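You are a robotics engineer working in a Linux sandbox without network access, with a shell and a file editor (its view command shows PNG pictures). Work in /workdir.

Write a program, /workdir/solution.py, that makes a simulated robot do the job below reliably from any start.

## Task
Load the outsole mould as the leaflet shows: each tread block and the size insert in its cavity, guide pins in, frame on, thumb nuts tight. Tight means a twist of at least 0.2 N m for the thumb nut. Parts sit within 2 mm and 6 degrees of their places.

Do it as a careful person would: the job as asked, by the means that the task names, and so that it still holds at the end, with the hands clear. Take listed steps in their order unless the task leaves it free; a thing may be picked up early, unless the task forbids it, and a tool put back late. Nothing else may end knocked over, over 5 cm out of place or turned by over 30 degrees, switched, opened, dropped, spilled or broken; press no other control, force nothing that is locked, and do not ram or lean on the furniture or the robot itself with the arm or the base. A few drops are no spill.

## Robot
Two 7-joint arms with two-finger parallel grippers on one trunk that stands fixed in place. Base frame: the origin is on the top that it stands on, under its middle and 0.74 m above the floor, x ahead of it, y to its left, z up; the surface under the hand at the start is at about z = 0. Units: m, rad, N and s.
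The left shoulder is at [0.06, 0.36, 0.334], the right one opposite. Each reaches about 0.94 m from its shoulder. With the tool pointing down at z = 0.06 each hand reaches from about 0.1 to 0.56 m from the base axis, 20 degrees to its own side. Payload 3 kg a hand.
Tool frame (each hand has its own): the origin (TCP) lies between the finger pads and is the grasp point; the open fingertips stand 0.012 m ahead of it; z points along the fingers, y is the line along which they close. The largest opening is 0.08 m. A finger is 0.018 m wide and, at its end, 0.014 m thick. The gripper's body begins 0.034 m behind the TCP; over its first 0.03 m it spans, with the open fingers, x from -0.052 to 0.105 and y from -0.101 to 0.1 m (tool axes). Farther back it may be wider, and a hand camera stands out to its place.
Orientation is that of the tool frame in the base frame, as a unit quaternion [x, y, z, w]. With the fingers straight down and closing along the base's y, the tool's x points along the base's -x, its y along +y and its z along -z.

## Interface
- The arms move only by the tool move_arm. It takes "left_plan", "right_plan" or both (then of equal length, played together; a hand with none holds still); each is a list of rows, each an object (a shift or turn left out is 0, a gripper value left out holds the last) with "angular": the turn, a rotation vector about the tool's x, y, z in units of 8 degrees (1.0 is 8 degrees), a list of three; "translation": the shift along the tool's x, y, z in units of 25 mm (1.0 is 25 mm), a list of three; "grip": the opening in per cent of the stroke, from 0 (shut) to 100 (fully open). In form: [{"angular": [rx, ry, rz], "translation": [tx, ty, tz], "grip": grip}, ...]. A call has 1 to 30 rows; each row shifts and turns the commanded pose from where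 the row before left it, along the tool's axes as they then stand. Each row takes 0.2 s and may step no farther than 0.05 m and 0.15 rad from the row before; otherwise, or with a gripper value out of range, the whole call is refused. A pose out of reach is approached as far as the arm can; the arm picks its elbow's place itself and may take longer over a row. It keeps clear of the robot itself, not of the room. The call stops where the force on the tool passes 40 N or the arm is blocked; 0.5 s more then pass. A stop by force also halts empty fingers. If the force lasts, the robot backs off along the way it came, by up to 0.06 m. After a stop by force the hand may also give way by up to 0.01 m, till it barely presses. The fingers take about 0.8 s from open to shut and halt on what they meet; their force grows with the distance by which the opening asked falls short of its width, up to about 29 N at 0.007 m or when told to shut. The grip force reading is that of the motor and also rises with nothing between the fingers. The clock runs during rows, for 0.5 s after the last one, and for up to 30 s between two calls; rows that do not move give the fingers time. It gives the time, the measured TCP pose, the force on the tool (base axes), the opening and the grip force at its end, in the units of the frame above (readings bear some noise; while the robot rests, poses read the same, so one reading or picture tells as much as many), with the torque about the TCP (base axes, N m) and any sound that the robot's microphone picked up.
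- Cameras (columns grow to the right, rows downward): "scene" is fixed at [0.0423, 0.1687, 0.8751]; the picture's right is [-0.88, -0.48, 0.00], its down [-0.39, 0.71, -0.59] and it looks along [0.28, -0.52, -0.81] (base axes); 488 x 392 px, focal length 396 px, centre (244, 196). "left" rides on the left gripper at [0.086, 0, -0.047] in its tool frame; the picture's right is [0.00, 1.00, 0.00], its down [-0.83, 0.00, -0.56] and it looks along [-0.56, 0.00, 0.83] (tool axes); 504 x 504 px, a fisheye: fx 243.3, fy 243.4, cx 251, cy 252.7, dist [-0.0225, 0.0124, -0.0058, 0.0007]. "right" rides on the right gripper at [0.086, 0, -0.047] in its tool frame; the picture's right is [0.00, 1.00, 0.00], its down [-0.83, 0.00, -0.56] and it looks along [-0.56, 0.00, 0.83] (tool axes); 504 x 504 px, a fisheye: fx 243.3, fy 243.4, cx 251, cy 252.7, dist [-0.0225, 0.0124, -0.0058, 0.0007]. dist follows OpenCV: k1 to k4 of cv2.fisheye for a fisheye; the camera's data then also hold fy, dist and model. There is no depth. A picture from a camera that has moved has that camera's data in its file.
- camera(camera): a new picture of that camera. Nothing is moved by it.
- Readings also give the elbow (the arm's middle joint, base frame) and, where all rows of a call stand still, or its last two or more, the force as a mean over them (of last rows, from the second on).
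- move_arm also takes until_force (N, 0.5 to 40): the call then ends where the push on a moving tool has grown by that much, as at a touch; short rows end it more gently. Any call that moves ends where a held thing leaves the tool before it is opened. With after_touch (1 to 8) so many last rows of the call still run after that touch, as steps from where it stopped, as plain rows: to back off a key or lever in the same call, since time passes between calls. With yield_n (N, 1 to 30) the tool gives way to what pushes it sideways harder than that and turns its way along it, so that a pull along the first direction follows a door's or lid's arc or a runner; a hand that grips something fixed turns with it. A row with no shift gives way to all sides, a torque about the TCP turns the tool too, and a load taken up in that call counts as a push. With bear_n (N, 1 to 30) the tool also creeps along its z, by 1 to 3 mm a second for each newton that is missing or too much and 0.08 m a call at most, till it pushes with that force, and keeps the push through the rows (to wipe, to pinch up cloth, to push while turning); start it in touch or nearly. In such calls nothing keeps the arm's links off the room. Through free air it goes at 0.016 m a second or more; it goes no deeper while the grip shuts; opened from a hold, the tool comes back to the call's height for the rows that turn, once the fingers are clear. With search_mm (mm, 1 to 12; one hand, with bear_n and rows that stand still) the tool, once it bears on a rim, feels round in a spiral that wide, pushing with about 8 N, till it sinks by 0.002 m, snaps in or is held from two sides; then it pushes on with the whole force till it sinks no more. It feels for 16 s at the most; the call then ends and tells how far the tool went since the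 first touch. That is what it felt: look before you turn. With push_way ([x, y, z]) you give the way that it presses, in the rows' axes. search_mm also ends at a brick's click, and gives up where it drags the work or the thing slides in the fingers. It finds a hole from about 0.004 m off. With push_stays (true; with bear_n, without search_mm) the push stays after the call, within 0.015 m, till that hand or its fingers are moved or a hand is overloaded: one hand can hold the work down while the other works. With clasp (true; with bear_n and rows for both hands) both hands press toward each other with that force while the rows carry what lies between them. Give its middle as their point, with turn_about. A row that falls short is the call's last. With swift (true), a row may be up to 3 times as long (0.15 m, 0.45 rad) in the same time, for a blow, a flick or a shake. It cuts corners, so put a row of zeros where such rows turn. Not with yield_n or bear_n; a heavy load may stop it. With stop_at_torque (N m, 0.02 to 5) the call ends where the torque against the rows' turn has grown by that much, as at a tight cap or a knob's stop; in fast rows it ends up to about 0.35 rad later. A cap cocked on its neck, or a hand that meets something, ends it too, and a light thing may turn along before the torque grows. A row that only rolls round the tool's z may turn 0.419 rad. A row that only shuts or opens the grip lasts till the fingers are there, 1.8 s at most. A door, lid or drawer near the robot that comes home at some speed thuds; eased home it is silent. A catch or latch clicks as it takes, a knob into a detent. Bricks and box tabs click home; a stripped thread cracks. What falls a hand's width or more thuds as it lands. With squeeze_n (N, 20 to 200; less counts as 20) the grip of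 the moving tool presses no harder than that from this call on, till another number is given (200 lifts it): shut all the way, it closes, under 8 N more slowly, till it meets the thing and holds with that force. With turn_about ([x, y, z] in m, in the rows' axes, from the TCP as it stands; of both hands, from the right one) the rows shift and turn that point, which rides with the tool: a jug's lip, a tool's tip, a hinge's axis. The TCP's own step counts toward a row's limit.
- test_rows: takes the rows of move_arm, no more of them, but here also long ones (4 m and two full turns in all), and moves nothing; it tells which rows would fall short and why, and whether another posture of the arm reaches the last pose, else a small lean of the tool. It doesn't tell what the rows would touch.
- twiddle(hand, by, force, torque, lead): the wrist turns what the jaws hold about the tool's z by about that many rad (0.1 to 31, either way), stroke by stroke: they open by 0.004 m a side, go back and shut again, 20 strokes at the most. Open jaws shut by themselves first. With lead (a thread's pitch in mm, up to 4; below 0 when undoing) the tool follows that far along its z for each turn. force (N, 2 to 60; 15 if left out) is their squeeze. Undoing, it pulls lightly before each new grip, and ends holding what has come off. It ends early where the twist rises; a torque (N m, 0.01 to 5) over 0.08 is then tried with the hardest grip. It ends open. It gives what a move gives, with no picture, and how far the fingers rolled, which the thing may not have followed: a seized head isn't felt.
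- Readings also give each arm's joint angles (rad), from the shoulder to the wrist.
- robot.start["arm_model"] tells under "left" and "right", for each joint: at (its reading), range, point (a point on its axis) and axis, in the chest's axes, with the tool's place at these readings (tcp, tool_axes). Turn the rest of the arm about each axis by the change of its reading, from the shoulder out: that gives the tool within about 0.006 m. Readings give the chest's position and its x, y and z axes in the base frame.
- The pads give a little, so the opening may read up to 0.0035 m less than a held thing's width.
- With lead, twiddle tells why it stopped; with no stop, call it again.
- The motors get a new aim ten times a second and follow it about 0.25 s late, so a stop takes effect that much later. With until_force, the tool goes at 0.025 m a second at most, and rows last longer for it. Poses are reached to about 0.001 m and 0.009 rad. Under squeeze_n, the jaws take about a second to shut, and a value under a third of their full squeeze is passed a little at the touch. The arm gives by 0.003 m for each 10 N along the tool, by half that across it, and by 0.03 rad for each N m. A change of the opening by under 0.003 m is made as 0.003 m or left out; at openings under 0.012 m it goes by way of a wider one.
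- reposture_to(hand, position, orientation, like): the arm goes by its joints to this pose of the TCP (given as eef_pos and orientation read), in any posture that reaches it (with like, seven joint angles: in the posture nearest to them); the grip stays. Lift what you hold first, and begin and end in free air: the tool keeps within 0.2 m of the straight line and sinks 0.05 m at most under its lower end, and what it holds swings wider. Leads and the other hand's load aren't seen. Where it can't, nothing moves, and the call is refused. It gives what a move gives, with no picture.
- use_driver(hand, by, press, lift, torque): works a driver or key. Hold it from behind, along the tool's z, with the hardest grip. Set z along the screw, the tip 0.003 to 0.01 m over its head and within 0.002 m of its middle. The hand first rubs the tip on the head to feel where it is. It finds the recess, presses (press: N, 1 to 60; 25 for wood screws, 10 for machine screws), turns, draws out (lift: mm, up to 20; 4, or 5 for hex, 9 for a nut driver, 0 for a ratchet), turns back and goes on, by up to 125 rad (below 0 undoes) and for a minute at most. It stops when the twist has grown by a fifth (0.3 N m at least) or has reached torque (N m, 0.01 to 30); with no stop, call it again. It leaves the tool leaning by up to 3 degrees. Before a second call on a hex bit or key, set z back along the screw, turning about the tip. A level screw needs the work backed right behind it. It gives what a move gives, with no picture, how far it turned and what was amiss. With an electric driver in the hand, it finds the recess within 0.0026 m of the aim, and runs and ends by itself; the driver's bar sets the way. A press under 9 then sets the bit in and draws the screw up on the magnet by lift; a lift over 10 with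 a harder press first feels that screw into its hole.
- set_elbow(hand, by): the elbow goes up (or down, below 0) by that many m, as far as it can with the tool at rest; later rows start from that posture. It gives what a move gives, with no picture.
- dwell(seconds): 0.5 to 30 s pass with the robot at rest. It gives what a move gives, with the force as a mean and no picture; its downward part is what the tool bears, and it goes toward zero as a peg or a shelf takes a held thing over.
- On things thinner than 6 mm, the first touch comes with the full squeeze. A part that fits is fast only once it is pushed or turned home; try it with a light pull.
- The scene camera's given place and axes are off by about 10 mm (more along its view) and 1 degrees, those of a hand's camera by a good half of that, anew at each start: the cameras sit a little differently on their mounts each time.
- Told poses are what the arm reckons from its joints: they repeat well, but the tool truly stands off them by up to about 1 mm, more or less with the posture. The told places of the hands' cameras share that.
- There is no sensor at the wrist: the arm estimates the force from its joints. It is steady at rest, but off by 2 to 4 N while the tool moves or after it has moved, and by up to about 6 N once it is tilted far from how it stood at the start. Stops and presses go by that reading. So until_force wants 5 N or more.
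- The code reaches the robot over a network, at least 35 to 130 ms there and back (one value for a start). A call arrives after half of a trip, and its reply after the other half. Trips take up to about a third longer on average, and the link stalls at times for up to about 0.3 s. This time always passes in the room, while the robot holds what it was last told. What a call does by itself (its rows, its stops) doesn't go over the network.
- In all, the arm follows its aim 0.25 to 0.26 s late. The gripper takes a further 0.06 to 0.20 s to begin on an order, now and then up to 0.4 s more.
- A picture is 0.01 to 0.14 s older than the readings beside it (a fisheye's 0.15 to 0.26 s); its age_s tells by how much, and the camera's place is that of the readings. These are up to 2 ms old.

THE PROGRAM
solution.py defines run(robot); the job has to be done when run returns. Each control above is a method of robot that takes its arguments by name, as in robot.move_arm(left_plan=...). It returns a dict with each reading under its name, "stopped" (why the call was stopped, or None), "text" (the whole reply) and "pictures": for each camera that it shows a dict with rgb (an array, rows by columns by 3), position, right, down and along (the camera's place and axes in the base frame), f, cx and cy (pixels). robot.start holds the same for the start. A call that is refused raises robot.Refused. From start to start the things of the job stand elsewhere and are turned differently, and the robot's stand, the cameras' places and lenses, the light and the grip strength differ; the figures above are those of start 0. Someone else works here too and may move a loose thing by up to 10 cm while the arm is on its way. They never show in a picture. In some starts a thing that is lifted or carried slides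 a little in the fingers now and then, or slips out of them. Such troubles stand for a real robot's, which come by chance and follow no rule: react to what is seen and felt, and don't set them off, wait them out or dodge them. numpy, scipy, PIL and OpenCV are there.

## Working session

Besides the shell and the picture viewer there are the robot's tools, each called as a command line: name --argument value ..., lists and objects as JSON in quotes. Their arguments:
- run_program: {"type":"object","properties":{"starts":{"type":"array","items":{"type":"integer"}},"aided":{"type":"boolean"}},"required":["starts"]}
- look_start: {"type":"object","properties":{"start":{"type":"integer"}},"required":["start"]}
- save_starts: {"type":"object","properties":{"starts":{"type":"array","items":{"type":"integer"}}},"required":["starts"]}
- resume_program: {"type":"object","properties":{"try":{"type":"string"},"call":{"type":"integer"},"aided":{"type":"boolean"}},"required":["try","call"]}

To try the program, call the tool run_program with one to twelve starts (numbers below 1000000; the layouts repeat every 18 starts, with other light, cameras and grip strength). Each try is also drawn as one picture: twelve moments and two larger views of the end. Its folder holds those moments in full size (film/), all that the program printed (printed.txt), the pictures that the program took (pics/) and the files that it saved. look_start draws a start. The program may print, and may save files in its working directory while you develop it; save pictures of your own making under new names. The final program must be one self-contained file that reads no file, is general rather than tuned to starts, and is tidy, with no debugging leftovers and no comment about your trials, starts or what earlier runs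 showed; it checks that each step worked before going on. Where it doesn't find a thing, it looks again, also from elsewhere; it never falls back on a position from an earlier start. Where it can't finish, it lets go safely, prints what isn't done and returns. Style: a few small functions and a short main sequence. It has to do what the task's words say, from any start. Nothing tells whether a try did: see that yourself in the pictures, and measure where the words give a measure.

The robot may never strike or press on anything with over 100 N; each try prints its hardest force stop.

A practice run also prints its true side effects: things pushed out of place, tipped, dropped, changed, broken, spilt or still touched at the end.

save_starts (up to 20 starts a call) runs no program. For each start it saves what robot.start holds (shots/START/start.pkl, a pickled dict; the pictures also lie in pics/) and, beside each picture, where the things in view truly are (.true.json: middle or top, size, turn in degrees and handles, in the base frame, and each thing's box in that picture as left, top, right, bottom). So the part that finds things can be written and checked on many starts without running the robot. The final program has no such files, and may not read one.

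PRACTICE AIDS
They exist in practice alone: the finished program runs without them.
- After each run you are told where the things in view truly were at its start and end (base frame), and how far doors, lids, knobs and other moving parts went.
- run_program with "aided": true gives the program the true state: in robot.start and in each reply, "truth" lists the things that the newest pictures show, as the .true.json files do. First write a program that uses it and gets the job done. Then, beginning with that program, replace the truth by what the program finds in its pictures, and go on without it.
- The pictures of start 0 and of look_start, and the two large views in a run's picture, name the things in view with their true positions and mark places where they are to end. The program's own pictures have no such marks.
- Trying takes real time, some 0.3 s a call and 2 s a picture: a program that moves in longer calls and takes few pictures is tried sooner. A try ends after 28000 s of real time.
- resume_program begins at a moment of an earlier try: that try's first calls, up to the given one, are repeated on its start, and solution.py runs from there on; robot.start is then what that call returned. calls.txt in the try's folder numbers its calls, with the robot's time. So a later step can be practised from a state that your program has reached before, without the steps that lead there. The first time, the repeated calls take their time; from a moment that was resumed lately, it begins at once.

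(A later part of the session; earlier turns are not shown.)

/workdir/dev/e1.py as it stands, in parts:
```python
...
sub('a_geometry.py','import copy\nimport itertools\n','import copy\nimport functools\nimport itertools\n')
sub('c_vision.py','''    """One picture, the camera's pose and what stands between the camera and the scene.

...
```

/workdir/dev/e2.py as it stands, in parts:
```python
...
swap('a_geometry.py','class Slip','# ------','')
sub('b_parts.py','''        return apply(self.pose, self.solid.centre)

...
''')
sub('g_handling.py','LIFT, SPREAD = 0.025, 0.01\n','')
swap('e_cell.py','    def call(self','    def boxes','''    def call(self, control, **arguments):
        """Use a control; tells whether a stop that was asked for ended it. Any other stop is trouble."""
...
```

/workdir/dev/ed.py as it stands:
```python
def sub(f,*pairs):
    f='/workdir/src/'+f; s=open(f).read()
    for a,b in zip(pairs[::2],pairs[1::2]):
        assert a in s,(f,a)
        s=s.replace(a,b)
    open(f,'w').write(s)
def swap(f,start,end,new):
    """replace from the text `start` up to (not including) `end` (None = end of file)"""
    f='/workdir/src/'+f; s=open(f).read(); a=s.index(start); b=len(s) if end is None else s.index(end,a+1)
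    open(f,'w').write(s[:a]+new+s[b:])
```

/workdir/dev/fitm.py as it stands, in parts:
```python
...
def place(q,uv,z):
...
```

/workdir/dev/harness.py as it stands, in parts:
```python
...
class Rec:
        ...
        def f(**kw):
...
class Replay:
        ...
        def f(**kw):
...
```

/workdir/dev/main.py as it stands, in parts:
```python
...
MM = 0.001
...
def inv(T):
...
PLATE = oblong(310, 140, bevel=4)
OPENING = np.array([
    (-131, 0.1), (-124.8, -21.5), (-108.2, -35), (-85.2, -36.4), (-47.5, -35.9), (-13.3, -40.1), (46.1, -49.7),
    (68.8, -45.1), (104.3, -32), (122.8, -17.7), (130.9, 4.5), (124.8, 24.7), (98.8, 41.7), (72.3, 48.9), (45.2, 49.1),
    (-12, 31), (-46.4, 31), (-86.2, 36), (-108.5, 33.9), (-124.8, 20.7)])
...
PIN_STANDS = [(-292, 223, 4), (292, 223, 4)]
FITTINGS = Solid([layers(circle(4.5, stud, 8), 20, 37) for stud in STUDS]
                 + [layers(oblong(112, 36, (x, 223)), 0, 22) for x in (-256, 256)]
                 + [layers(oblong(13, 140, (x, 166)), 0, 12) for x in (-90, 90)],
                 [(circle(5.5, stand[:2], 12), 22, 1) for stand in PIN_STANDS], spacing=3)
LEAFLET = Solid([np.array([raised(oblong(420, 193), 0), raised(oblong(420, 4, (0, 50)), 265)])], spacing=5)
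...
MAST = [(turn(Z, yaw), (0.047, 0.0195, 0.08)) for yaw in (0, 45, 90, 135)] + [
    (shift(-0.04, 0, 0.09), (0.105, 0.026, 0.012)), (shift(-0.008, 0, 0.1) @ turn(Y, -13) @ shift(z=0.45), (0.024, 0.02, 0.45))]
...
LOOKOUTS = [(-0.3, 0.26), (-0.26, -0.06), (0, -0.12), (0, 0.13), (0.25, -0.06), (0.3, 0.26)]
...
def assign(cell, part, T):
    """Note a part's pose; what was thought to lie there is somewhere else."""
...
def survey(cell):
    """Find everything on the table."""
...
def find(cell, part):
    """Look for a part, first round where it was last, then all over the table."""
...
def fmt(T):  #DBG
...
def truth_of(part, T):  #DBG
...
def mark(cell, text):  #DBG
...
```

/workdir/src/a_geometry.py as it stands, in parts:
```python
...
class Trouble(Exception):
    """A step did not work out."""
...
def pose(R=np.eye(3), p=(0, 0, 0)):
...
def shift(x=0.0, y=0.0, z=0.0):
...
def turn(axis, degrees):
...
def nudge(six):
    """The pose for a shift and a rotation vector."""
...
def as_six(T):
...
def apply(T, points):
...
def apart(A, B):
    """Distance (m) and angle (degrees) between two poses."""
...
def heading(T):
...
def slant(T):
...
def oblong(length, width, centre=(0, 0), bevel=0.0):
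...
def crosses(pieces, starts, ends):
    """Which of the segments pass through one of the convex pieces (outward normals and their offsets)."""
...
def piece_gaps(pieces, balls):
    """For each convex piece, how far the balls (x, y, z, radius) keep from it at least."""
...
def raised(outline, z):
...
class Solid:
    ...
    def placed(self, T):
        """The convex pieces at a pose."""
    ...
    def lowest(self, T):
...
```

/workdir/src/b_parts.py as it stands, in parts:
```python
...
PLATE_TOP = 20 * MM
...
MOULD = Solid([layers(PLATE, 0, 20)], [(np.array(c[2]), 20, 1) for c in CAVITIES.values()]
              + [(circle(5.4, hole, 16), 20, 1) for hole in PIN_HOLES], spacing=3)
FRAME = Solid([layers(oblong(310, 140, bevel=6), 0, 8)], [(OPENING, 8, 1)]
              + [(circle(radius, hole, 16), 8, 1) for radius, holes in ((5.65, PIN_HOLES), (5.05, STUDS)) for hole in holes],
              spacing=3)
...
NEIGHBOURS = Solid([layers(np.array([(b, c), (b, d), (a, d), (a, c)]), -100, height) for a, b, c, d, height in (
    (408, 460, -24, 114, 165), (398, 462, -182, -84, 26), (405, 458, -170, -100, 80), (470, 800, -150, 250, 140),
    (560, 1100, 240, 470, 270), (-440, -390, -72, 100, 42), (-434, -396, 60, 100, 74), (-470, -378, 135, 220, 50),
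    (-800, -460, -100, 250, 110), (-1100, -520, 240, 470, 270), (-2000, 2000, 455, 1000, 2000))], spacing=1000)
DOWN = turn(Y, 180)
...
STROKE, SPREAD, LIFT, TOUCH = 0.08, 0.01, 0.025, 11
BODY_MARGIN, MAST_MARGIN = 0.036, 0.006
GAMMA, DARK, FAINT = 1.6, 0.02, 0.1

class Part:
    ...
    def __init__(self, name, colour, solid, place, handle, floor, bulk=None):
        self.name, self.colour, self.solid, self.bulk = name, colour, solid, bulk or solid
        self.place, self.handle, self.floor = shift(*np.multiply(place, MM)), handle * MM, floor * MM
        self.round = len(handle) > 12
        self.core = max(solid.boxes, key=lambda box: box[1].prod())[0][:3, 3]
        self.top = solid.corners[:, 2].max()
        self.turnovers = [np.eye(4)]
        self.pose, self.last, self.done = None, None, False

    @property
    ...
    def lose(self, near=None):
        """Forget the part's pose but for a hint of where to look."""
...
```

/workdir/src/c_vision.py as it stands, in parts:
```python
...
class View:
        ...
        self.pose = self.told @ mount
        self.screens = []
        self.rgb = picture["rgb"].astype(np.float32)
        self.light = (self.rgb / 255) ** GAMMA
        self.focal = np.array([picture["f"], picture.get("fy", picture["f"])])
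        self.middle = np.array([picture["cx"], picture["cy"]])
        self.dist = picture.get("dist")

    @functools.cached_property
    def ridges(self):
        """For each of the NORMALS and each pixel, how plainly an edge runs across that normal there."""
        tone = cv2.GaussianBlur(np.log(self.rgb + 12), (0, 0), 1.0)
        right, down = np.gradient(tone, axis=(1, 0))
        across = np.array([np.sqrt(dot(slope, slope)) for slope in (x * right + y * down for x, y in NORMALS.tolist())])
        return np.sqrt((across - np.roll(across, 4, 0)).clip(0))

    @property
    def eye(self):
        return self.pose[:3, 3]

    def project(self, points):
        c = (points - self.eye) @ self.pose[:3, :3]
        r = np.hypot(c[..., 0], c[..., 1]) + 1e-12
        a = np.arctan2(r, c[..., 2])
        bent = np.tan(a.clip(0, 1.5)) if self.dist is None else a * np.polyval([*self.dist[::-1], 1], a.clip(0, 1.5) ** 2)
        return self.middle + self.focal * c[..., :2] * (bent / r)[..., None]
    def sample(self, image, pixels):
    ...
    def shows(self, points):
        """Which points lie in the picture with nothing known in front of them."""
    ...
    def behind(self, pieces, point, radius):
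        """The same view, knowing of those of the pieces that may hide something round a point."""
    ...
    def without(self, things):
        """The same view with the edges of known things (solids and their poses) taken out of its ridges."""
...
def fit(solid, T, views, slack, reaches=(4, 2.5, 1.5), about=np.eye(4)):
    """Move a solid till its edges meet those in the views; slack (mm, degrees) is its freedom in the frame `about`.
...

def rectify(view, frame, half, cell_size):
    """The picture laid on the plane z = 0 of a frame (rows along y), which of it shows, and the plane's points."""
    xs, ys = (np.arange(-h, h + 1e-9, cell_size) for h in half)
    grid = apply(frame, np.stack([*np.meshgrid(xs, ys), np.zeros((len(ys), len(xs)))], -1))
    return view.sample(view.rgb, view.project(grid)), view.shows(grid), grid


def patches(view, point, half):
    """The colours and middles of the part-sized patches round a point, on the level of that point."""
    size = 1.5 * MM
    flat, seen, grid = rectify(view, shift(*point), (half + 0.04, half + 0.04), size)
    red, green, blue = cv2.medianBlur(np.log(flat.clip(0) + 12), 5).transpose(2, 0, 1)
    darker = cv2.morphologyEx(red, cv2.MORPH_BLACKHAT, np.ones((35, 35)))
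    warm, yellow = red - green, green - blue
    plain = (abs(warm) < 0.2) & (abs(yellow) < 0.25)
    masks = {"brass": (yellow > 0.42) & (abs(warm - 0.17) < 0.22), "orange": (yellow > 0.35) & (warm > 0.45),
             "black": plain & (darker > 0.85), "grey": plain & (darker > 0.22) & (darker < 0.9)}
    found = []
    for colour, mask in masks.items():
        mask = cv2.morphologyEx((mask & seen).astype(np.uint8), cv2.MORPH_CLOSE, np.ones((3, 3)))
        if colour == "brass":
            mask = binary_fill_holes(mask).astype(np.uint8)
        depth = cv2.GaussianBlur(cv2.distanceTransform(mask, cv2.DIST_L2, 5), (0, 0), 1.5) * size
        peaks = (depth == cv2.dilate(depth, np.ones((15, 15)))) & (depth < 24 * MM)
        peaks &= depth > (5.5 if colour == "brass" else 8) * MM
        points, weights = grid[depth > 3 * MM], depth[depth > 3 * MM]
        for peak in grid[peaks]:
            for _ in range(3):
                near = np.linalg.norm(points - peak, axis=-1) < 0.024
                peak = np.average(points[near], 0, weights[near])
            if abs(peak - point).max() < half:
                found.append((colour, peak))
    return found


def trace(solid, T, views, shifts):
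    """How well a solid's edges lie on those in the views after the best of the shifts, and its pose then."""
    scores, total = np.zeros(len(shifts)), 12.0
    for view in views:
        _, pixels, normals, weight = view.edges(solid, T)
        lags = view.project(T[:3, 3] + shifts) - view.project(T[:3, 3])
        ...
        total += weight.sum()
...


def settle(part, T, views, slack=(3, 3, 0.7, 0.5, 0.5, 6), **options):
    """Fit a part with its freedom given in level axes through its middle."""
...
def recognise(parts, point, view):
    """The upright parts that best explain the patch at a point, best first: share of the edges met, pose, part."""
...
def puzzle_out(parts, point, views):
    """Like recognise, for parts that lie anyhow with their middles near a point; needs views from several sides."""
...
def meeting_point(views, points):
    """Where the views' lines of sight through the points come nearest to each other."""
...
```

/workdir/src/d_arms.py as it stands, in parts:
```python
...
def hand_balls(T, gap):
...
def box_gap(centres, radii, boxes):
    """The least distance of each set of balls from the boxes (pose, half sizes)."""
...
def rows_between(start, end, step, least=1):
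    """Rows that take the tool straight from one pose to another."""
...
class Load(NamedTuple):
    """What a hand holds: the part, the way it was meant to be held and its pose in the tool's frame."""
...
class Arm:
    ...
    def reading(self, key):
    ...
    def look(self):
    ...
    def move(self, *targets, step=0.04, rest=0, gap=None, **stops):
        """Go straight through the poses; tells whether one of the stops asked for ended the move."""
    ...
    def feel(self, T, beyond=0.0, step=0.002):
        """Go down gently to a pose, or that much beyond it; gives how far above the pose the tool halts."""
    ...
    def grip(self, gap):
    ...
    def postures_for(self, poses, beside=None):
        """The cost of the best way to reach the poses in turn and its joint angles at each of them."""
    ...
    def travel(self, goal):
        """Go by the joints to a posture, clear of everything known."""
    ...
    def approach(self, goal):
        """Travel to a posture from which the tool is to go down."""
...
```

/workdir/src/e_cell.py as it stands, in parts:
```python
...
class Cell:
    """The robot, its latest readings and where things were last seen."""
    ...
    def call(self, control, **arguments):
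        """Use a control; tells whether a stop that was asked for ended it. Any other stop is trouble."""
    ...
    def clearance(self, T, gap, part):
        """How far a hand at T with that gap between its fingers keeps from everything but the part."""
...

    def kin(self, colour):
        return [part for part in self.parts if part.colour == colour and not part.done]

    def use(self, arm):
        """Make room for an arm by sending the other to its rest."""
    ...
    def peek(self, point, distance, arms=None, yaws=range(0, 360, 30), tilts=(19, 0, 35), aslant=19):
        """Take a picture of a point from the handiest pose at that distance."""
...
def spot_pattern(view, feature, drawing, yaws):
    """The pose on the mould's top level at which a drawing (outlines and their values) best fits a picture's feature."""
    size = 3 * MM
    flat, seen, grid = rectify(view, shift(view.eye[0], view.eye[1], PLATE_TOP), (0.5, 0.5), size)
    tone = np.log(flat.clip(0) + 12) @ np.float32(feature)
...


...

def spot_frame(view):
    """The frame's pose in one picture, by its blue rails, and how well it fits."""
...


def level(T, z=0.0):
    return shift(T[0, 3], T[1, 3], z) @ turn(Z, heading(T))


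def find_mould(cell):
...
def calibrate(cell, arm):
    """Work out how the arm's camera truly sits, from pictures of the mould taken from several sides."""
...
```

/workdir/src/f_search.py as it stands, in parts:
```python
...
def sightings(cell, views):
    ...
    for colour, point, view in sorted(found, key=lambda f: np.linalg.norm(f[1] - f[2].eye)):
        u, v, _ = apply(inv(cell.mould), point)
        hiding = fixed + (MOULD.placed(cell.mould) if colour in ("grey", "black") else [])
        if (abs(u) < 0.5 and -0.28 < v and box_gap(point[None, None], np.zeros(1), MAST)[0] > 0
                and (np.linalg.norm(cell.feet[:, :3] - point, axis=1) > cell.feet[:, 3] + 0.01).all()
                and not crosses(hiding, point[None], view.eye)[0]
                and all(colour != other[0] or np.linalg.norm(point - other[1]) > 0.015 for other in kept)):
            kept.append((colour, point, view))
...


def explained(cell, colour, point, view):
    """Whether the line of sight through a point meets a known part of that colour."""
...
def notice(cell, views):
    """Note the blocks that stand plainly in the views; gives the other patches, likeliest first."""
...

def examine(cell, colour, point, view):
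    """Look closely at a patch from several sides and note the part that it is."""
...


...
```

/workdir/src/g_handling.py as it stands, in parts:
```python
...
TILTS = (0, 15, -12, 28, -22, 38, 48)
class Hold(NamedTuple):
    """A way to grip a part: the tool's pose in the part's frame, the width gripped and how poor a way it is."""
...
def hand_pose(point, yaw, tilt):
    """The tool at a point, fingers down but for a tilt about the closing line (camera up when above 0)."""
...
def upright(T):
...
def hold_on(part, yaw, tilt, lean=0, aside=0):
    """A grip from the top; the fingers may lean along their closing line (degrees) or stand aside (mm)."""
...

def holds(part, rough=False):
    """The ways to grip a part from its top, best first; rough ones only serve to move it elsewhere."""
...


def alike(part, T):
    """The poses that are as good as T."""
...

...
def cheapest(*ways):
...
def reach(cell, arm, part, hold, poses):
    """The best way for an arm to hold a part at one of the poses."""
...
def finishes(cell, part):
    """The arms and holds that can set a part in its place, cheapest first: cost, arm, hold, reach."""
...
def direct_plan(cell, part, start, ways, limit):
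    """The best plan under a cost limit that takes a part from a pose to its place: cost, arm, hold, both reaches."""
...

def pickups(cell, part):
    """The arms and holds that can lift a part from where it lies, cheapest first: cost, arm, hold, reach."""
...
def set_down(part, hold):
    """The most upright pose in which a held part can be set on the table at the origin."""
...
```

```bash
cd /workdir; cat > dev/e3.py <<'E'
from ed import *
swap('g_handling.py','def holds(','def alike','''@functools.cache
def holds(part, rough=False):
    """The ways to grip a part from its top, best first; rough ones only serve to move it elsewhere."""
    yaws = range(0, 360, 360 if part.round else 10 if rough else 90)
    skews = itertools.product((0, 12, -12, 24, -24), (0, 7, -7)) if rough and not part.round else [(0, 0)]
    return sorted((hold_on(part, yaw, tilt, *skew) for skew, yaw, tilt in itertools.product(skews, yaws, TILTS + (-28, 55) * rough)),
                  key=lambda hold: hold.cost)


''')
swap('g_handling.py','def pickups(',None,'''def set_down(part, tool):
    """The most upright pose in which a part, held with the tool at a pose in its frame, can be left at the origin."""
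    poses = DOWN @ turn(Y, np.arange(-25, 69 if part.colour == "steel" else 56)) @ inv(tool)
    T = poses[poses[:, 2, 2].argmax()]
    if part.colour == "steel" and slant(T) > 4:
        T = poses[abs(poses[:, 2, 2]).argmin()]
    hand = (hand_balls(T @ tool, 0) @ [0, 0, 1, -1]).min()
    return shift(*-apply(T, part.solid.centre) * [1, 1, 0] - min(part.solid.lowest(T), hand - 3.5 * MM) * Z) @ T


def odd_holds(part, at):
    """The ways to grip a part that is not upright; the cheap ones let it be turned far toward upright."""
    axis, points, found = at[:3, 2], apply(at, part.solid.points), []
    for yaw, tilt, rise in itertools.product(range(0, 360, 30), (-25, -22, -15, 0, 15, 30, 45), (0, 4, 8)):
        T = hand_pose(apply(at, part.core), np.degrees(np.arctan2(axis[1], axis[0])) + yaw, tilt) @ shift(z=-3 * MM)
        tips = (hand_balls(T, 0) @ [0, 0, 1, -1])[:16].min()
        raise_by = max(points[:, 2].min() + 0.6 * MM - tips, 0) + rise * MM
        T = shift(z=raise_by) @ T
        x, y, z = apply(inv(T), points).T
        y = y[(abs(x) < 9 * MM) & (z < 12 * MM)]
        if len(y) and tips + raise_by < apply(at, part.core)[2] - 2 * MM:
            tool = inv(at) @ T @ shift(y=(y.min() + y.max()) / 2)
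            gain = (slant(at) - slant(set_down(part, tool))) / min(slant(at), 80)
            skew = abs(np.sin(np.radians(2 * yaw))) * np.hypot(*axis[:2])
            found.append(Hold(tool, np.ptp(y), 3 * (1 - gain) + skew + abs(tilt) / 200 + rise / 6))
    return found


def pickups(cell, part):
    """The arms and holds that can lift a part from where it lies, cheapest first: cost, arm, hold, reach."""
    grips = [(hold, part.pose) for hold in holds(part, True)] if upright(part.pose) else [
        (hold, part.pose @ over) for over in part.turnovers for hold in odd_holds(part, part.pose @ over)]
    ways = []
    for (hold, at), arm in itertools.product(sorted(grips, key=lambda grip: grip[0].cost), cell.arms):
        if hold.cost < min([way[0] for way in ways], default=np.inf) + 0.6:
            begin = reach(cell, arm, part, hold, alike(part, at))
            ways += [(hold.cost + begin.cost, arm, hold, begin)] * bool(np.isfinite(begin.cost))
    return sorted(ways, key=lambda way: way[0])


def free_spots(cell, part):
    """Places on the table with room round them, those on the part's way to the mould first."""
    spots = apply(cell.mould, np.array([(u, v, 0.01) for u in np.arange(-0.36, 0.37, 0.03) for v in np.arange(-0.15, 0.2, 0.03)]))
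    pieces = cell.pieces(part) + NEIGHBOURS.placed(cell.mould) + (FRAME.placed(cell.frame.pose) if cell.frame.pose is not None else [])
    room = np.array([piece_gaps(pieces, np.append(spot, 0)[None]).min() for spot in spots])
    goal = apply(cell.mould, part.place[:3, 3])
    way = np.linalg.norm(spots - part.middle, axis=1) + np.linalg.norm(spots - goal, axis=1) - 4 * room.clip(0, 0.08)
    return [spots[i] * [1, 1, 0] for i in np.argsort(way) if room[i] > 0.045]


def landings(cell, part, arm, hold, limit):
    """The reaches under a cost limit by which an arm can set a held part down on a free spot."""
    lying = set_down(part, hold.tool)
    for spot, yaw in itertools.product(free_spots(cell, part)[:60], range(0, 360, 45)):
        end = reach(cell, arm, part, hold, [shift(*spot) @ turn(Z, yaw) @ lying])
        if end.cost < limit:
            yield end


def relay_plan(cell, part, ways):
    """A plan that moves a part to a free spot from which one of the ways can take it on: arm, hold, both reaches."""
    starts = pickups(cell, part)[:6]
    for slack, (_, arm, hold, begin) in itertools.product((1.2, 2.5), starts):
        for end in landings(cell, part, arm, hold, slack + 0.5):
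            if not ways or not upright(part.pose) or direct_plan(cell, part, end.at, ways, ways[0][0] + slack + 0.2):
                return arm, hold, begin, end
    return ()
''')
sub('b_parts.py','GAMMA, DARK','FINGERTIPS = raised(oblong(0.018, 0.028), 0.012)\nGAMMA, DARK')
E
cd dev; python e3.py; cd ..; cat > src/h_moves.py <<'E'


# ---------------------------------------------------------------- picking up and setting down

PITCH, THREAD, TIGHT = 1.3 * MM, 8 * MM, 0.3


def confirm(cell, part, at, view):
    """The exact pose of a part that a close view should show at a pose; notes it if it lies otherwise."""
    middle = apply(at, part.solid.centre)
    view = view.behind(cell.pieces(part), middle, 0.04)
    if upright(at) and not part.round:
        share, T, seen = recognise(cell.kin(part.colour), middle + (10 * MM - part.solid.centre[2]) * Z, view)[0]
    else:
        shifts = np.array([(x, y, 0) for x in range(-5, 6) for y in range(-5, 6)]) * MM
        slack = (3, 3, 0.7, 0.5, 0.5, 0) if upright(at) else (3, 3, 0.7, 3, 3, 6)
        (T, share), seen = settle(part, trace(part.solid, at, [view], shifts)[1], [view], slack), part
    print(f'   confirm {seen.name} {share:.2f}', fmt(inv(at) @ T), truth_of(part, T))  #DBG
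    part.lose()
    if share > (0.6 if upright(at) and not part.round else 0.45):
        assign(cell, seen, T)
    if part.pose is None or np.any(np.greater(apart(at, T), (0.004, 6))):
        raise Trouble("it is not where it was seen")
    return T


def grasp(part, arm, hold, at):
    """Lower the open fingers round a part at a pose and shut them on it."""
    T = at @ hold.tool
    part.lose()
    arm.move(shift(z=LIFT) @ T, rest=2, gap=hold.width + SPREAD)
    width = arm.grip(0) if arm.feel(T, step=0.004) < 2.5 * MM else 0
    print(f'   grip {width * 1000:.1f} of {hold.width * 1000:.1f}', fmt(inv(T) @ arm.tool))  #DBG
    if not max(0.5 * hold.width, 4 * MM) < width < hold.width + 4 * MM:
        arm.grip(hold.width + SPREAD)
        arm.shunned.append(T)
        raise Trouble("it is not between the fingers")
    held = inv(arm.tool) @ at
    held[1, 3] = inv(hold.tool)[1, 3]
    arm.load = Load(part, hold, held)


def take(cell, part, arm, hold, begin):
    """Go to a part, look at it once more and grip it."""
    cell.use(arm)
    arm.approach(begin.posture)
    if arm.gap < hold.width + SPREAD - 2 * MM:
        arm.grip(hold.width + SPREAD)
    at = confirm(cell, part, begin.at, arm.look())
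    if cell.clearance(at @ hold.tool, hold.width + SPREAD, part) < -0.5 * MM:
        raise Trouble("the fingers have no room there")
    grasp(part, arm, hold, at)


def set_aside(cell, arm, end):
    """Set the held part down on the table."""
    part, hold, held = arm.load
    arm.approach(end.posture)
    T = end.at @ inv(held)
    arm.move(shift(z=LIFT) @ T, shift(z=0.01) @ T)
    arm.feel(T, beyond=1 * MM)
    arm.grip(hold.width + SPREAD)
    part.pose = level(end.at) if slant(end.at) < 30 else end.at
    if not upright(part.pose):
        part.lose()


def line_up(cell, arm, end):
    """Bring the held part above its place; gives that place as the arm reckons it, by a look at the mould or frame."""
    part, _, held = arm.load
    arm.approach(end.posture)
    view = arm.look()
    solid, T = (FRAME, cell.frame.pose) if cell.frame.done else (MOULD, cell.mould)
    view.screens += part.solid.placed(view.tool @ held) + [
        piece for other in cell.parts if other.done and other is not cell.frame for piece in other.solid.placed(other.pose)]
    seen, share = fit(solid, T, [view], (1.5, 1.5, 1, 0.2, 0.2, 0.5), (3, 2, 1.5))
    print(f'   mould {share:.2f}', fmt(inv(T) @ seen))  #DBG
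    return seen @ inv(T) @ end.at if share > 0.4 else end.at


def probes(arm, goal):
    """The tool's poses that put its load at a goal: as it was gripped, then as if it had slid between the pads."""
    T = goal @ inv(arm.load.pose)
    return [shift(*slide * MM * np.cross(T[:3, 1], Z)) @ T for slide in (0, 2.5, -2.5, 5, -5)]


def height_over(arm, T, point):
    """Press the shut fingertips, turned as at T, on a point; gives how far above it they meet something."""
    tips = apply(T, FINGERTIPS)
    T = shift(*point - tips[tips[:, 2] < tips[:, 2].min() + 1.5 * MM].mean(0)) @ T
    arm.move(shift(z=max(T[2, 3] + 0.012 - arm.aim[2, 3], 0)) @ arm.aim, shift(z=0.012) @ T, step=0.02, rest=1)
    arm.grip(0)
    return arm.feel(T, beyond=4 * MM)


def seated(part, arm, goal, tool):
    """Feel whether the top of a part stands as high as it does in its place."""
    height = height_over(arm, tool, apply(goal, part.top * Z))
    print(f'   height {height * 1000:.1f} tilt {slant(tool @ DOWN):.0f}', arm.reading('force'), truth_of(part, goal))  #DBG
    return abs(height) < 2 * MM


def insert(cell, arm, end):
    """Set the held part into its place in the mould; takes it up again if it does not sit."""
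    part, hold, _ = arm.load
    goal, depth = line_up(cell, arm, end), PLATE_TOP - part.place[2, 3]
    tries = probes(arm, goal)
    arm.move(shift(z=LIFT) @ tries[0])
    for T in tries:
        arm.move(shift(z=depth + 7 * MM) @ T, step=0.02)
        height = arm.feel(T, beyond=2 * MM)
        print(f'   down {height * 1000:.1f}', fmt(inv(goal) @ arm.tool @ arm.load.pose), arm.reading('force'), truth_of(part, goal))  #DBG
        if height < 0.4 * depth:
            break
        arm.move(shift(z=depth + 7 * MM) @ T)
    else:
        raise Trouble("it does not go in")
    arm.grip(hold.width + SPREAD)
    part.lose(apply(goal, part.solid.centre))
    if not seated(part, arm, goal, T):
        arm.move(shift(z=0.01) @ arm.aim)
        grasp(part, arm, hold, shift(z=max(height, 0)) @ T @ inv(hold.tool))
        raise Trouble("it does not sit in its place")
    part.pose, part.done = end.at, True


def stroke(arm, goal, tool, start, stop, height, **stops):
    """Turn the tool round a stud from one angle to another (degrees, clockwise)."""
    angles = np.linspace(start, stop, int(np.ceil(abs(stop - start) / 15)) + 1)
    return arm.move(*(shift(z=height) @ goal @ turn(Z, -angle) @ tool for angle in angles), **stops)


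def start_thread(arm, goal, sweep):
    """Set the held nut on its stud and turn it till it resists a light pull."""
    tries = probes(arm, goal)
    arm.move(shift(z=LIFT) @ tries[0])
    for T in tries:
        arm.move(shift(z=THREAD + 6 * MM) @ T, step=0.02)
        arm.feel(shift(z=THREAD) @ T, beyond=1.5 * MM)
        print('   down', fmt(inv(goal) @ arm.tool @ arm.load.pose), arm.reading('force'), truth_of(arm.load.part, goal))  #DBG
        stroke(arm, goal, inv(goal) @ T, 0, sweep, THREAD - 1.5 * MM)
        low = arm.tool[2, 3]
        arm.move(shift(z=5.5 * MM) @ arm.aim, step=0.002)
        print('   pull', round((arm.tool[2, 3] - low) * 1000, 1), arm.reading('force'), truth_of(arm.load.part, goal))  #DBG
        if arm.tool[2, 3] - low < 2.5 * MM:
            arm.move(shift(z=-4.5 * MM) @ arm.aim)
            return
        stroke(arm, goal, inv(goal) @ T, sweep, 0, THREAD + 6 * MM)
    raise Trouble("it does not take the thread")


def screw_on(cell, arm, end):
    """Start the held nut on its stud and turn it, stroke by stroke, till the wrist meets the torque twice running."""
    part, hold, _ = arm.load
    goal = line_up(cell, arm, end)
    start_thread(arm, goal, end.sweep)
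    part.pose, part.stuck = end.at, True
    angle, turned, stops = end.sweep, 0, 0
    while True:
        turned += angle
        height = max(THREAD - 1.5 * MM - PITCH * turned / 360, 0)
        arm.grip(hold.width + SPREAD)
        stroke(arm, goal, hold.tool, angle, 0, height)
        if stops >= 2 and angle < 40 or turned > 9 * 360:
            break
        arm.grip(0)
        stops = (stops + 1) * stroke(arm, goal, hold.tool, 0, end.sweep, height, stop_at_torque=TIGHT)
        angle = (30 - heading(inv(goal) @ arm.tool @ inv(hold.tool))) % 360 - 30
        print(f'   stroke {turned:.0f} +{angle:.0f}', stops, round(arm.gap * 1000, 1), arm.reading('force'), arm.reading('ft_torque'), fmt(inv(arm.aim) @ arm.tool))  #DBG
    if stops < 2 or not seated(part, arm, goal, goal @ hold.tool):
        raise Trouble("it does not come tight on the frame")
    part.done = True
E
cat > src/i_frame.py <<'E'


# ---------------------------------------------------------------- the frame, carried with both hands

END_RAILS = np.array([(-141.7, 0.1, 1.5), (141.5, 4.5, 1.5)]) * MM
RAIL_WIDTH, CARRY_HEIGHT, FRAME_DROPS = 27 * MM, 0.062, (3.5 * MM, 13.5 * MM)


def move_both(cell, targets, step=0.02, rest=0, **stops):
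    """Move both tools straight to their targets, in step with each other."""
    count = max(len(rows_between(arm.aim, T, step)) for arm, T in zip(cell.arms, targets))
    plans = {f"{arm.name}_plan": rows_between(arm.aim, T, step, count) + [{}] * rest for arm, T in zip(cell.arms, targets)}
    for arm, T in zip(cell.arms, targets):
        arm.aim = T
    return cell.call("move_arm", **plans, **stops)


def grip_both(cell, gap):
    for arm in cell.arms:
        arm.load = None
    cell.call("move_arm", **{f"{arm.name}_plan": [{"grip": 100 * gap / STROKE}] for arm in cell.arms})


def carry(cell, T, **options):
    """Move the held frame to a pose."""
    return move_both(cell, [T @ inv(arm.load.pose) for arm in cell.arms], **options)


def frame_way(start, goal):
    """The frame's poses from where it is lifted to above its place."""
    first, last = level(start, max(CARRY_HEIGHT, start[2, 3] + 0.02)), level(goal, CARRY_HEIGHT)
    six = as_six(inv(first) @ last)
    return [first @ nudge(six * share) for share in np.linspace(0, 1, 2 + int(abs(six[5]) / 0.2))]


def frame_plan(cell):
    """For each arm, the tool's pose on its end of the frame and its posture above that end."""
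    start, goal = cell.frame.pose, cell.mould @ cell.frame.place
    way = [shift(z=0.07) @ start, start, *frame_way(start, goal), shift(z=0.01) @ goal]
    tools = [[(shift(*rail + 9 * MM * np.sin(np.radians(tilt)) * Z) @ hand_pose((0, 0, 0), yaw, tilt) @ shift(z=-0.012), tilt / 40)
              for yaw in (90, 270) for tilt in (0, 15, 28)] for rail in END_RAILS]
    best = (np.inf,)
    for (tool, poor), (other, other_poor) in itertools.product(*tools):
        if poor + other_poor < best[0] and min(cell.clearance(start @ T, RAIL_WIDTH + SPREAD, cell.frame) for T in (tool, other)) > 0:
            cost, path = cell.arms[0].postures_for([T @ tool for T in way])
            if path is not None:
                other_cost, other_path = cell.arms[1].postures_for([T @ other for T in way], path)
                if other_path is not None:
                    best = cheapest(best, (cost + other_cost + poor + other_poor, (tool, other), (path[0], other_path[0])))
    print('   frame plan', best[0], [(round(heading(T)), round(slant(T @ DOWN))) for T in best[1]] if len(best) > 1 else None)  #DBG
    if len(best) == 1:
        raise Trouble("it is out of reach")
    return best[1:]


def take_frame(cell):
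    """Grip the frame by both its ends; gives the pose from which it is taken."""
    frame, start = cell.frame, cell.frame.pose
    tools, postures = frame_plan(cell)
    cell.use(cell.arms[0])
    for arm, q in zip(cell.arms, postures):
        arm.approach(q)
    grip_both(cell, RAIL_WIDTH + SPREAD)
    fits = [fit(FRAME, start, [arm.look()], (3, 3, 0.5, 0.3, 0.3, 1)) for arm in cell.arms]
    for T, share in fits:  #DBG
        print(f'   frame {share:.2f}', fmt(inv(start) @ T))  #DBG
    frame.lose()
    if any(share < 0.5 or apart(T, start)[0] > 0.006 for T, share in fits):
        raise Trouble("it is not where it was seen")
    grips = [T @ tool for (T, _), tool in zip(fits, tools)]
    move_both(cell, [shift(z=LIFT) @ T for T in grips])
    if all(arm.feel(T, step=0.004) < 2.5 * MM for arm, T in zip(cell.arms, grips)):
        grip_both(cell, 0)
    print('   gaps', [arm.gap for arm in cell.arms], [arm.reading('force') for arm in cell.arms])  #DBG
    if any(abs(arm.gap - RAIL_WIDTH) > 4 * MM for arm in cell.arms):
        grip_both(cell, RAIL_WIDTH + SPREAD)
        raise Trouble("it is not between the fingers")
    for arm, tool in zip(cell.arms, tools):
        arm.load = Load(frame, Hold(tool, RAIL_WIDTH, 0), inv(tool))
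    return start


def load_frame(cell):
    """Carry the frame over the guide pins and let it down on them; puts it back if it does not go on."""
    frame, goal = cell.frame, cell.mould @ cell.frame.place
    start = take_frame(cell)
    way = frame_way(start, goal)
    for T in way + [shift(z=0.034) @ goal]:
        carry(cell, T)
    carry(cell, shift(z=FRAME_DROPS[1]) @ goal, step=0.0015, until_force=TOUCH)
    heights = [(arm.tool @ arm.load.pose)[2, 3] - goal[2, 3] for arm in cell.arms]
    print('   down', np.multiply(heights, 1000), [fmt(inv(goal) @ arm.tool @ arm.load.pose) for arm in cell.arms], [arm.reading('force') for arm in cell.arms])  #DBG
    if max(heights) > FRAME_DROPS[1] + 6 * MM:
        for T in way[::-1] + [shift(z=8 * MM) @ start]:
            carry(cell, T)
        carry(cell, start, step=0.002, until_force=TOUCH)
        grip_both(cell, RAIL_WIDTH + SPREAD)
        frame.pose = start
        raise Trouble("it does not go over the pins")
    carry(cell, goal @ shift(*END_RAILS[1] * X + FRAME_DROPS[1] * Z) @ turn(Y, -2) @ shift(*-END_RAILS[1] * X),
          step=0.0015, until_force=TOUCH)
    tools = [goal @ arm.load.hold.tool for arm in cell.arms]
    for arm in cell.arms:
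        arm.grip(RAIL_WIDTH + 6 * MM)
    frame.lose(goal[:3, 3])
    for _ in range(3):
        heights = [height_over(arm, T, apply(goal, rail * (X + Y) + frame.top * Z)) for arm, T, rail in zip(cell.arms, tools, END_RAILS)]
        print('   heights', np.multiply(heights, 1000), truth_of(frame, goal))  #DBG
        if max(np.abs(heights)) < 2 * MM:
            frame.pose, frame.done = goal, True
            return
    raise Trouble("it does not lie flat on the mould")
E
cat > src/z_main.py <<'E'


# ---------------------------------------------------------------- the job

def plan_move(cell, part, ways):
    """How to move a part on: to its place if one of the ways can take it there, else to a free spot."""
    plan = ways and upright(part.pose) and direct_plan(cell, part, part.pose, ways, ways[0][0] + 2.5)
    if plan:
        return part, *plan, screw_on if part in cell.nuts else insert
    plan = relay_plan(cell, part, ways)
    return plan and (part, *plan, set_aside)


def in_the_way(cell, part):
    """The loose parts close to a part or to its place, nearest first."""
    def distance(other):
        return min(np.linalg.norm(other.middle - point) for point in (part.middle, apply(cell.mould, part.place[:3, 3])))
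    loose = [other for other in cell.fillings + cell.nuts if other is not part and other.pose is not None and not other.done]
    return sorted((other for other in loose if distance(other) < 0.09), key=distance)


def advance(cell, part):
    """Make one move toward loading a part; loose parts that lie on the mould or in the way go first."""
    strays = [other for other in cell.parts if other not in (part, cell.frame) and not other.done and cell.on_mould(other)]
    part, ways = (strays[0], ()) if strays else (part, None)
    find(cell, part)
    if part is cell.frame:
        return load_frame(cell)
    if part.done or strays and not cell.on_mould(part):
        return
    plans = itertools.chain([plan_move(cell, part, ways if strays else finishes(cell, part))],
                            (plan_move(cell, other, ()) for other in in_the_way(cell, part)))
    plan = next(filter(None, plans), None)
    if not plan:
        part.lose()
        raise Trouble("it is out of reach")
    part, arm, hold, begin, end, put = plan
    print('  ', put.__name__, part.name, arm.name, 'tilt', round(slant(begin.at @ hold.tool @ DOWN)), round(slant(end.at @ hold.tool @ DOWN)), 'slant', round(slant(begin.at)), round(slant(end.at)), 'width', round(hold.width * 1000), f'{begin.cost:.1f} {end.cost:.1f}', end.sweep or '')  #DBG
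    take(cell, part, arm, hold, begin)
    put(cell, arm, end)


def let_go(cell, arm):
    """Put down what a hand holds: on a free spot if it can get there, else on whatever is below it."""
    if arm.load and arm.load.part is not cell.frame:
        for end in itertools.islice(landings(cell, arm.load.part, arm, arm.load.hold, 3), 0, 30, 10):
            with contextlib.suppress(Trouble):
                if arm.load:
                    set_aside(cell, arm, end)
    if arm.load:
        part, hold, held = arm.load
        with contextlib.suppress(Trouble):
            arm.feel(shift(z=-part.solid.lowest(arm.aim @ held)) @ arm.aim, step=0.005)
        part.lose(apply(arm.tool @ held, part.solid.centre))
        arm.grip(hold.width + SPREAD)


def load(cell, part):
    """Bring a part to its place, with fresh tries where something goes wrong."""
    for _ in range(14):
        mark(cell, part.name)  #DBG
        try:
            advance(cell, part)
        except Trouble as trouble:
            print(f"{part.name}: {trouble}")
            for arm in cell.arms:
                let_go(cell, arm)
        if part.done or part.stuck:
            break
    if not part.done:
        raise Trouble(f"the {part.name} could not be loaded")


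def stand_clear(cell):
    for arm in (cell.active, cell.active.other):
        with contextlib.suppress(Trouble):
            let_go(cell, arm)
            arm.travel(arm.rest)
            arm.grip(STROKE)


def carry_on(cell):  #DBG
    try:  #DBG
        for part in cell.parts:  #DBG
            if not part.done: load(cell, part)  #DBG
    except Trouble as trouble:  #DBG
        print(f"Stopped: {trouble}.")  #DBG
    stand_clear(cell)  #DBG
    print("Not done:", ", ".join(part.name for part in cell.parts if not part.done) or "nothing")  #DBG
def run(robot):
    cell = Cell(robot)
    try:
        find_mould(cell)
        for arm in cell.arms[::-1]:
            calibrate(cell, arm)
        survey(cell)
        for part in cell.parts:
            load(cell, part)
    except Trouble as trouble:
        print(f"Stopped: {trouble}.")
    mark(cell, 'end')  #DBG
    stand_clear(cell)
    print("Not done:", ", ".join(part.name for part in cell.parts if not part.done) or "nothing")
E
cat > dev/e4.py <<'E'
from ed import *
sub('b_parts.py','''        self.pose, self.last, self.done = None, None, False
''','''        self.pose, self.last, self.done, self.stuck = None, None, False, False
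''')
sub('e_cell.py','''    def kin(self''','''    def on_mould(self, part):
        return part.middle is not None and bool((abs(apply(inv(self.mould), part.middle)[:2]) < (0.16, 0.075)).all())

    def kin(self''')
E
cd dev; python e4.py
```

```text
(no output)
```

```bash
cd /workdir/dev; grep -n "examined" ../runs/019_start8/log.txt | head -5; cat > t43.py <<'E'
from ba import *
import harness
st,calls=harness.load('/workdir/runs/019_start8')
for i,(n,k,o) in enumerate(calls[:75],1):
    if n=='camera':
        p=o['pictures'][k['camera']]; print(i,k['camera'],np.round(p['position'],3),np.round(p['along'],2))
E
OMP_NUM_THREADS=1 python t43.py | tail -16
```

```text
26:   examined far thumb nut 0.72 slant 4 [-32.2  12.8  29.5] 3
27:   examined near thumb nut 0.65 slant 9 [-175.5  -39.1   10.4] 3
50:   examined far heel block 0.82 slant 125 [-109.    16.2   29. ] 3
55:   examined far heel block 0.84 slant 126 [-108.9   16.2   29.2] 3
60:   examined far heel block 0.81 slant 126 [-109.3   15.9   29.7] 3
25 left [0.51 0.25 0.28] [-0.13 -0.23 -0.96]
27 left [0.22 0.14 0.27] [-0.01  0.01 -1.  ]
29 left [ 0.12 -0.05  0.28] [ 0.26  0.   -0.97]
31 left [ 0.37 -0.05  0.28] [ 0.23  0.13 -0.96]
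33 left [ 0.25 -0.26  0.27] [-0.01 -0.01 -1.  ]
35 left [ 0.5  -0.35  0.28] [-0.23  0.13 -0.96]
37 left [ 0.34 -0.05  0.16] [-0.53  0.19 -0.83]
39 left [ 0.34 -0.05  0.16] [-0.53  0.19 -0.83]
41 left [ 0.34 -0.05  0.16] [-0.53  0.19 -0.83]
43 left [0.19 0.19 0.16] [ 0.06 -0.37 -0.93]
45 left [0.2  0.18 0.16] [ 0.06 -0.37 -0.93]
47 left [0.2  0.19 0.16] [ 0.06 -0.37 -0.93]
49 left [0.33 0.   0.17] [-0.49 -0.14 -0.86]
62 right [0.38 0.2  0.14] [-0.17  0.53 -0.83]
68 right [ 0.16 -0.02  0.15] [ 0.56 -0.   -0.83]
73 right [ 0.16 -0.02  0.15] [ 0.56 -0.   -0.83]
```

```bash
cd /workdir; cat > dev/e5.py <<'E'
from ed import *
sub('c_vision.py','''def rectify(view, frame, half, cell_size):
    """The picture laid on the plane z = 0 of a frame (rows along y), which of it shows, and the plane's points."""
    xs, ys = (np.arange(-h, h + 1e-9, cell_size) for h in half)
    grid = apply(frame, np.stack([*np.meshgrid(xs, ys), np.zeros((len(ys), len(xs)))], -1))
    return view.sample(view.rgb, view.project(grid)), view.shows(grid), grid
''','''def rectify(view, image, point, half, size):
    """An image of the view laid on a level square round a point (rows along y), which of it shows, and its points."""
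    steps = np.arange(-half, half + 1e-9, size)
    grid = point + np.stack([*np.meshgrid(steps, steps), np.zeros((len(steps),) * 2)], -1)
    return view.sample(image, view.project(grid)), view.shows(grid), grid
''','rectify(view, shift(*point), (half + 0.04, half + 0.04), size)','rectify(view, view.rgb, point, half + 0.04, size)',
'''def trace(solid''','''def oddities(views, point, half):
    """The points round a point at which the views agree in showing ridges, plainest first."""
    size, scores, grids = 2 * MM, [], []
    for height in np.arange(5, 40, 5) * MM:
        maps = []
        for view in views:
            flat, seen, grid = rectify(view, (view.ridges.max(0) - 0.22).clip(0, 0.2), np.append(point[:2], height), half, size)
            maps.append(np.where(seen, cv2.GaussianBlur(flat * seen, (0, 0), 4.5), np.inf))
        least, second = np.sort(maps, 0)[:2]
        scores.append(np.where(np.isfinite(second), np.sqrt(abs(least * second)), 0))
        grids.append(grid)
    scores = np.array(scores)
    peaks = (scores == maximum_filter(scores, 13)) & (scores > 0.008)
    return np.array(grids)[peaks][np.argsort(-scores[peaks])]


def trace(solid''')
sub('e_cell.py','rectify(view, shift(view.eye[0], view.eye[1], PLATE_TOP), (0.5, 0.5), size)','rectify(view, view.rgb, np.append(view.eye[:2], PLATE_TOP), 0.5, size)')
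swap('e_cell.py','def spot_frame','def level','''def spot_frame(views):
    """The frame's pose, by its blue rails in the first of the views, and how well it fits them all."""
    T = spot_pattern(views[0], (-1, 0, 1), [(oblong(330, 160), -1), (PLATE, 1), (OPENING, -1)], range(0, 360, 3))
    sight = (views[0].eye - T[:3, 3]) / views[0].eye[2]
    for slack, leans in (((5, 5, 2, 1, 0.5, 2), [(0, 0)]), ((5, 5, 5, 4, 2, 2), itertools.product((0, 8, -8, 16, -16), (0, 6, -6)))):
        fits = [fit(FRAME, shift(*sight * (z - 12) * MM + 12 * MM * Z) @ T @ turn(X, roll) @ turn(Y, pitch), views, slack, (6, 4, 3, 2, 1.5))
                for roll, pitch in leans for z in (0, 12, 24, 36)]
        best = max(fits, key=lambda f: f[1])
        if best[1] > 0.7:
            break
    return best


''')
swap('f_search.py','def examine',None,'''def other_side(cell, point, distance, views):
    """A view of a point from a side that none of the views was taken from."""
    yaws = [yaw for yaw in range(0, 360, 20) if all(abs((yaw - heading(view.tool)) % 360 - 180) > 75 for view in views)]
    return cell.peek(point, distance, None, yaws, (0, 12), 36) if yaws else None


def identify(cell, parts, points, views):
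    """Note which of the parts lies at one of the points, if the views show one."""
    fits = [puzzle_out(parts, point, [view.behind(cell.pieces(), point, 0.03) for view in views])[0] for point in points]
    for share, T, part in fits:  #DBG
        print(f'   examined {part.name} {share:.2f} slant {slant(T):.0f}', (apply(inv(cell.mould) @ T, part.solid.centre) * 1000).round(1), len(views), truth_of(part, T))  #DBG
    share, T, part = max(fits, key=lambda f: f[0], default=(0, None, None))
    if share > 0.45:
        assign(cell, part, T)


def examine(cell, colour, point, view):
    """Look closely at a patch from several sides and note the part that it is."""
    if crosses(MOULD.placed(cell.mould), point[None], view.eye)[0]:
        point = point + (view.eye - point) * 0.018 / (view.eye[2] - point[2])
    views, points = [], []
    for _ in range(3):
        view = other_side(cell, point, 0.16, views)
        near = view and sorted((p for c, p in patches(view, point, 0.03) if c == colour), key=lambda p: np.linalg.norm(p - point))
        if not near:
            break
        views.append(view)
        points.append(near[0])
        point = meeting_point(views, points)
    if views:
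        identify(cell, [part for part in cell.kin(colour) if part.pose is None], [point], views)


def clear_up(cell, puzzles, wanted):
    for colour, point, view in puzzles:
        if any(part.colour == colour and part.pose is None for part in wanted) and not explained(cell, colour, point, view):
            examine(cell, colour, point, view)


def glance(cell, part, point):
    """Look for a part round a point by its colour."""
    view = cell.peek(point * [1, 1, 0], 0.25) if part not in cell.pins else None
    if view:
        clear_up(cell, notice(cell, [view]), [part])


def hunt(cell, part, point):
    """Look for a part round a point by the edges that nothing known explains."""
    views = []
    for _ in range(3):
        views += filter(None, [other_side(cell, point * [1, 1, 0], 0.22, views)])
    if len(views) < 2:
        return
    if part is cell.frame:
        T, share = max((spot_frame(views[i:] + views[:i]) for i in range(2)), key=lambda f: f[1])
        print('   frame', round(share, 2), fmt(inv(cell.mould) @ T), truth_of(part, T))  #DBG
        part.pose = T if share > 0.5 else None
        return
    known = [(MOULD, cell.mould), (MOULD, shift(z=-6 * MM) @ cell.mould), (FITTINGS, cell.mould)]
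    known += [(other.solid, other.pose) for other in cell.parts if other.pose is not None]
    known += [(FRAME, shift(z=-8 * MM) @ cell.frame.pose)] if cell.frame.pose is not None else []
    for view in views:
        view.screens += LEAFLET.placed(cell.leaflet) + NEIGHBOURS.placed(cell.mould)
    views = [view.without(known) for view in views]
    points = [p for p in oddities(views, point, 0.12) if cell.in_workplace(p)]
    identify(cell, [part], points[:4], views)


def find(cell, part):
    """Make sure of where a part is: look round where it was last, then all over the table."""
    lookouts = [apply(cell.mould, np.array([u, v, 0])) for u, v in LOOKOUTS]
    for points in ([part.last] * (part.last is not None), lookouts):
        for search, point in itertools.product([hunt] if part is cell.frame else [glance, hunt], points):
            if part.pose is None:
                search(cell, part, point)
    if part.pose is None:
        part.stuck, part.last = part.last is None, None
        raise Trouble("it is not to be seen")


def survey(cell):
    """Find everything on the table."""
    views = [view for view in (cell.peek(apply(cell.mould, np.array([u, v, 0])), 0.28) for u, v in LOOKOUTS) if view]
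    cell.leaflet = max((fit(LEAFLET, cell.mould @ shift(u, 0.352), views, (8, 8, 0, 0, 0, 2), (6, 4, 2.5, 1.5))
                        for u in np.arange(-0.1, 0.101, 0.01)), key=lambda f: f[1])[0]
    T, share = spot_frame([min(views, key=lambda view: np.linalg.norm(view.eye - apply(cell.mould, 0.16 * Y)))])
    print('frame', round(share, 2), as_six(inv(cell.mould) @ T) * 1000, 'leaflet', as_six(inv(cell.mould) @ cell.leaflet) * 1000)  #DBG
    cell.frame.pose = T if share > 0.5 else None
    for pin, stand in zip(cell.pins, PIN_STANDS):
        pin.pose = cell.mould @ shift(*np.multiply(stand, MM))
    clear_up(cell, notice(cell, views), cell.fillings + cell.nuts)
    for part in cell.parts:
        with contextlib.suppress(Trouble):
            find(cell, part)
        part.stuck = False
''')
sub('f_search.py','''        u, v, _ = apply(inv(cell.mould), point)
''','','''        if (abs(u) < 0.5 and -0.28 < v and box_gap(point[None, None], np.zeros(1), MAST)[0] > 0
                and (np.linalg.norm(cell.feet[:, :3] - point, axis=1) > cell.feet[:, 3] + 0.01).all()
                and not crosses(hiding, point[None], view.eye)[0]
''','''        if (cell.in_workplace(point) and not crosses(hiding, point[None], view.eye)[0]
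''')
sub('e_cell.py','''    def on_mould(self''','''    def in_workplace(self, point):
        u, v, _ = apply(inv(self.mould), point)
        return (abs(u) < 0.5 and -0.28 < v and box_gap(point[None, None], np.zeros(1), MAST)[0] > 0
                and (np.linalg.norm(self.feet[:, :3] - point, axis=1) > self.feet[:, 3] + 0.01).all())

    def on_mould(self''')
sub('h_moves.py','''    arm.move(shift(z=max(T[2, 3] + 0.012 - arm.aim[2, 3], 0)) @ arm.aim, shift(z=0.012) @ T, step=0.02, rest=1)
    arm.grip(0)
    return arm.feel(T, beyond=4 * MM)
''','''    above = max(arm.aim[2, 3] - T[2, 3], 0.012)
    arm.move(shift(z=T[2, 3] + above - arm.aim[2, 3]) @ arm.aim, shift(z=above) @ T, step=0.02, rest=1)
    arm.grip(0)
    return arm.feel(T, beyond=4 * MM, step=0.003)
''','''def insert(cell''','''def fell_home(cell, part):
    """Feel whether a part that was lost above its place has dropped into it."""
    goal = cell.mould @ part.place
    if part.pose is None and part.last is not None and np.linalg.norm((part.last - goal[:3, 3])[:2]) < 0.03:
        for _, arm, hold, end in finishes(cell, part)[:1]:
            cell.use(arm)
            arm.approach(end.posture)
            if seated(part, arm, end.at, end.at @ hold.tool):
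                part.pose, part.done = end.at, True


def insert(cell''')
sub('z_main.py','''    part, ways = (strays[0], ()) if strays else (part, None)
    find(cell, part)
''','''    part = strays[0] if strays else part
    if not strays and part in cell.fillings + cell.pins:
        fell_home(cell, part)
    find(cell, part)
''','ways if strays else finishes','() if strays else finishes')
E
cd dev; python e5.py; cd ..; ./build.sh; cd dev; cat lay.py; OMP_NUM_THREADS=1 timeout 550 python t19.py 3 4 15
```

```text
from sv import *
import fake,truth
SZ={(39,35,'o'):'far heel block',(41,34,'b'):'far breast block',(41,31,'b'):'near heel block',(39,35,'g'):'near breast block',(41,42,'o'):'far waist block',(41,47,'b'):'far ball block',(43,48,'b'):'near waist block',(37,50,'g'):'near ball block',(34,47,'g'):'far front block',(37,42,'b'):'near front block',(28,64,'o'):'toe block',(22,34,'b'):'size insert'}
def name_of(t): return SZ.get((round(t['size'][0]*1000),round(t['size'][1]*1000),t['name'][0]))
def layout(s):
    tr=truths(s) if s in STARTS else truth.things(s)
    cell=Cell(fake.Fake(s)); cell.mould=shift(.245,truth.Y0[s])@turn(Z,-90); cell.leaflet=cell.mould@shift({0:.027,2:-.021,5:.013}.get(s,0),.353)
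    P={p.name:p for p in cell.parts}; nuts=iter(cell.nuts)
    for t in tr:
        p=P.get(name_of(t)) or (next(nuts) if t['name']=='thumb nut' else cell.frame if 'frame' in t['name'] else None)
        if p: p.pose=shift(*t['centre'])@turn(Z,t['yaw'])@turn(X,t['tilt'])@shift(*-p.solid.centre)
    for pin,st in zip(cell.pins,PIN_STANDS): pin.pose=cell.mould@shift(*np.multiply(st,MM))
    return cell
3 -0.05 r0.5+1.0 [r1.3 t40 5s] r0.7+0.6 r0.3+0.4 l0.7+0.6t22 l0.5+0.4 l0.5+0.4 r0.3+1.0 r0.5+0.6t15 [l1.1 t12 6s] l0.6+0.6t12 [l0.6 t22 5s] r0.4+0.3 l0.5+0.4t12 25
4 -0.15 l0.5+0.6 FAIL(far heel block [ 147. -493.] 0) r0.4+0.8 r0.4+0.7 l0.8+0.7t12 l1.1+0.4 l1.0+0.4 l1.2+1.3t12 [r0.8 t22 9s] [r1.1 t0 4s] [r1.0 t48 6s] r0.4+1.0t38 r0.4+0.4 r0.4+0.9t48 35
15 -0.2 l1.4+0.6 l0.7+0.4t12 l0.5+0.4t12 l0.4+0.4 r0.8+2.1 [r1.0 t0 3s] [l0.7 t38 2s] l0.4+0.9 r0.4+0.8t48 [r1.1 t56 4s] [r2.3 t19 5s] r0.8+1.4t28 r0.4+0.5 r0.4+1.0t48 23
```

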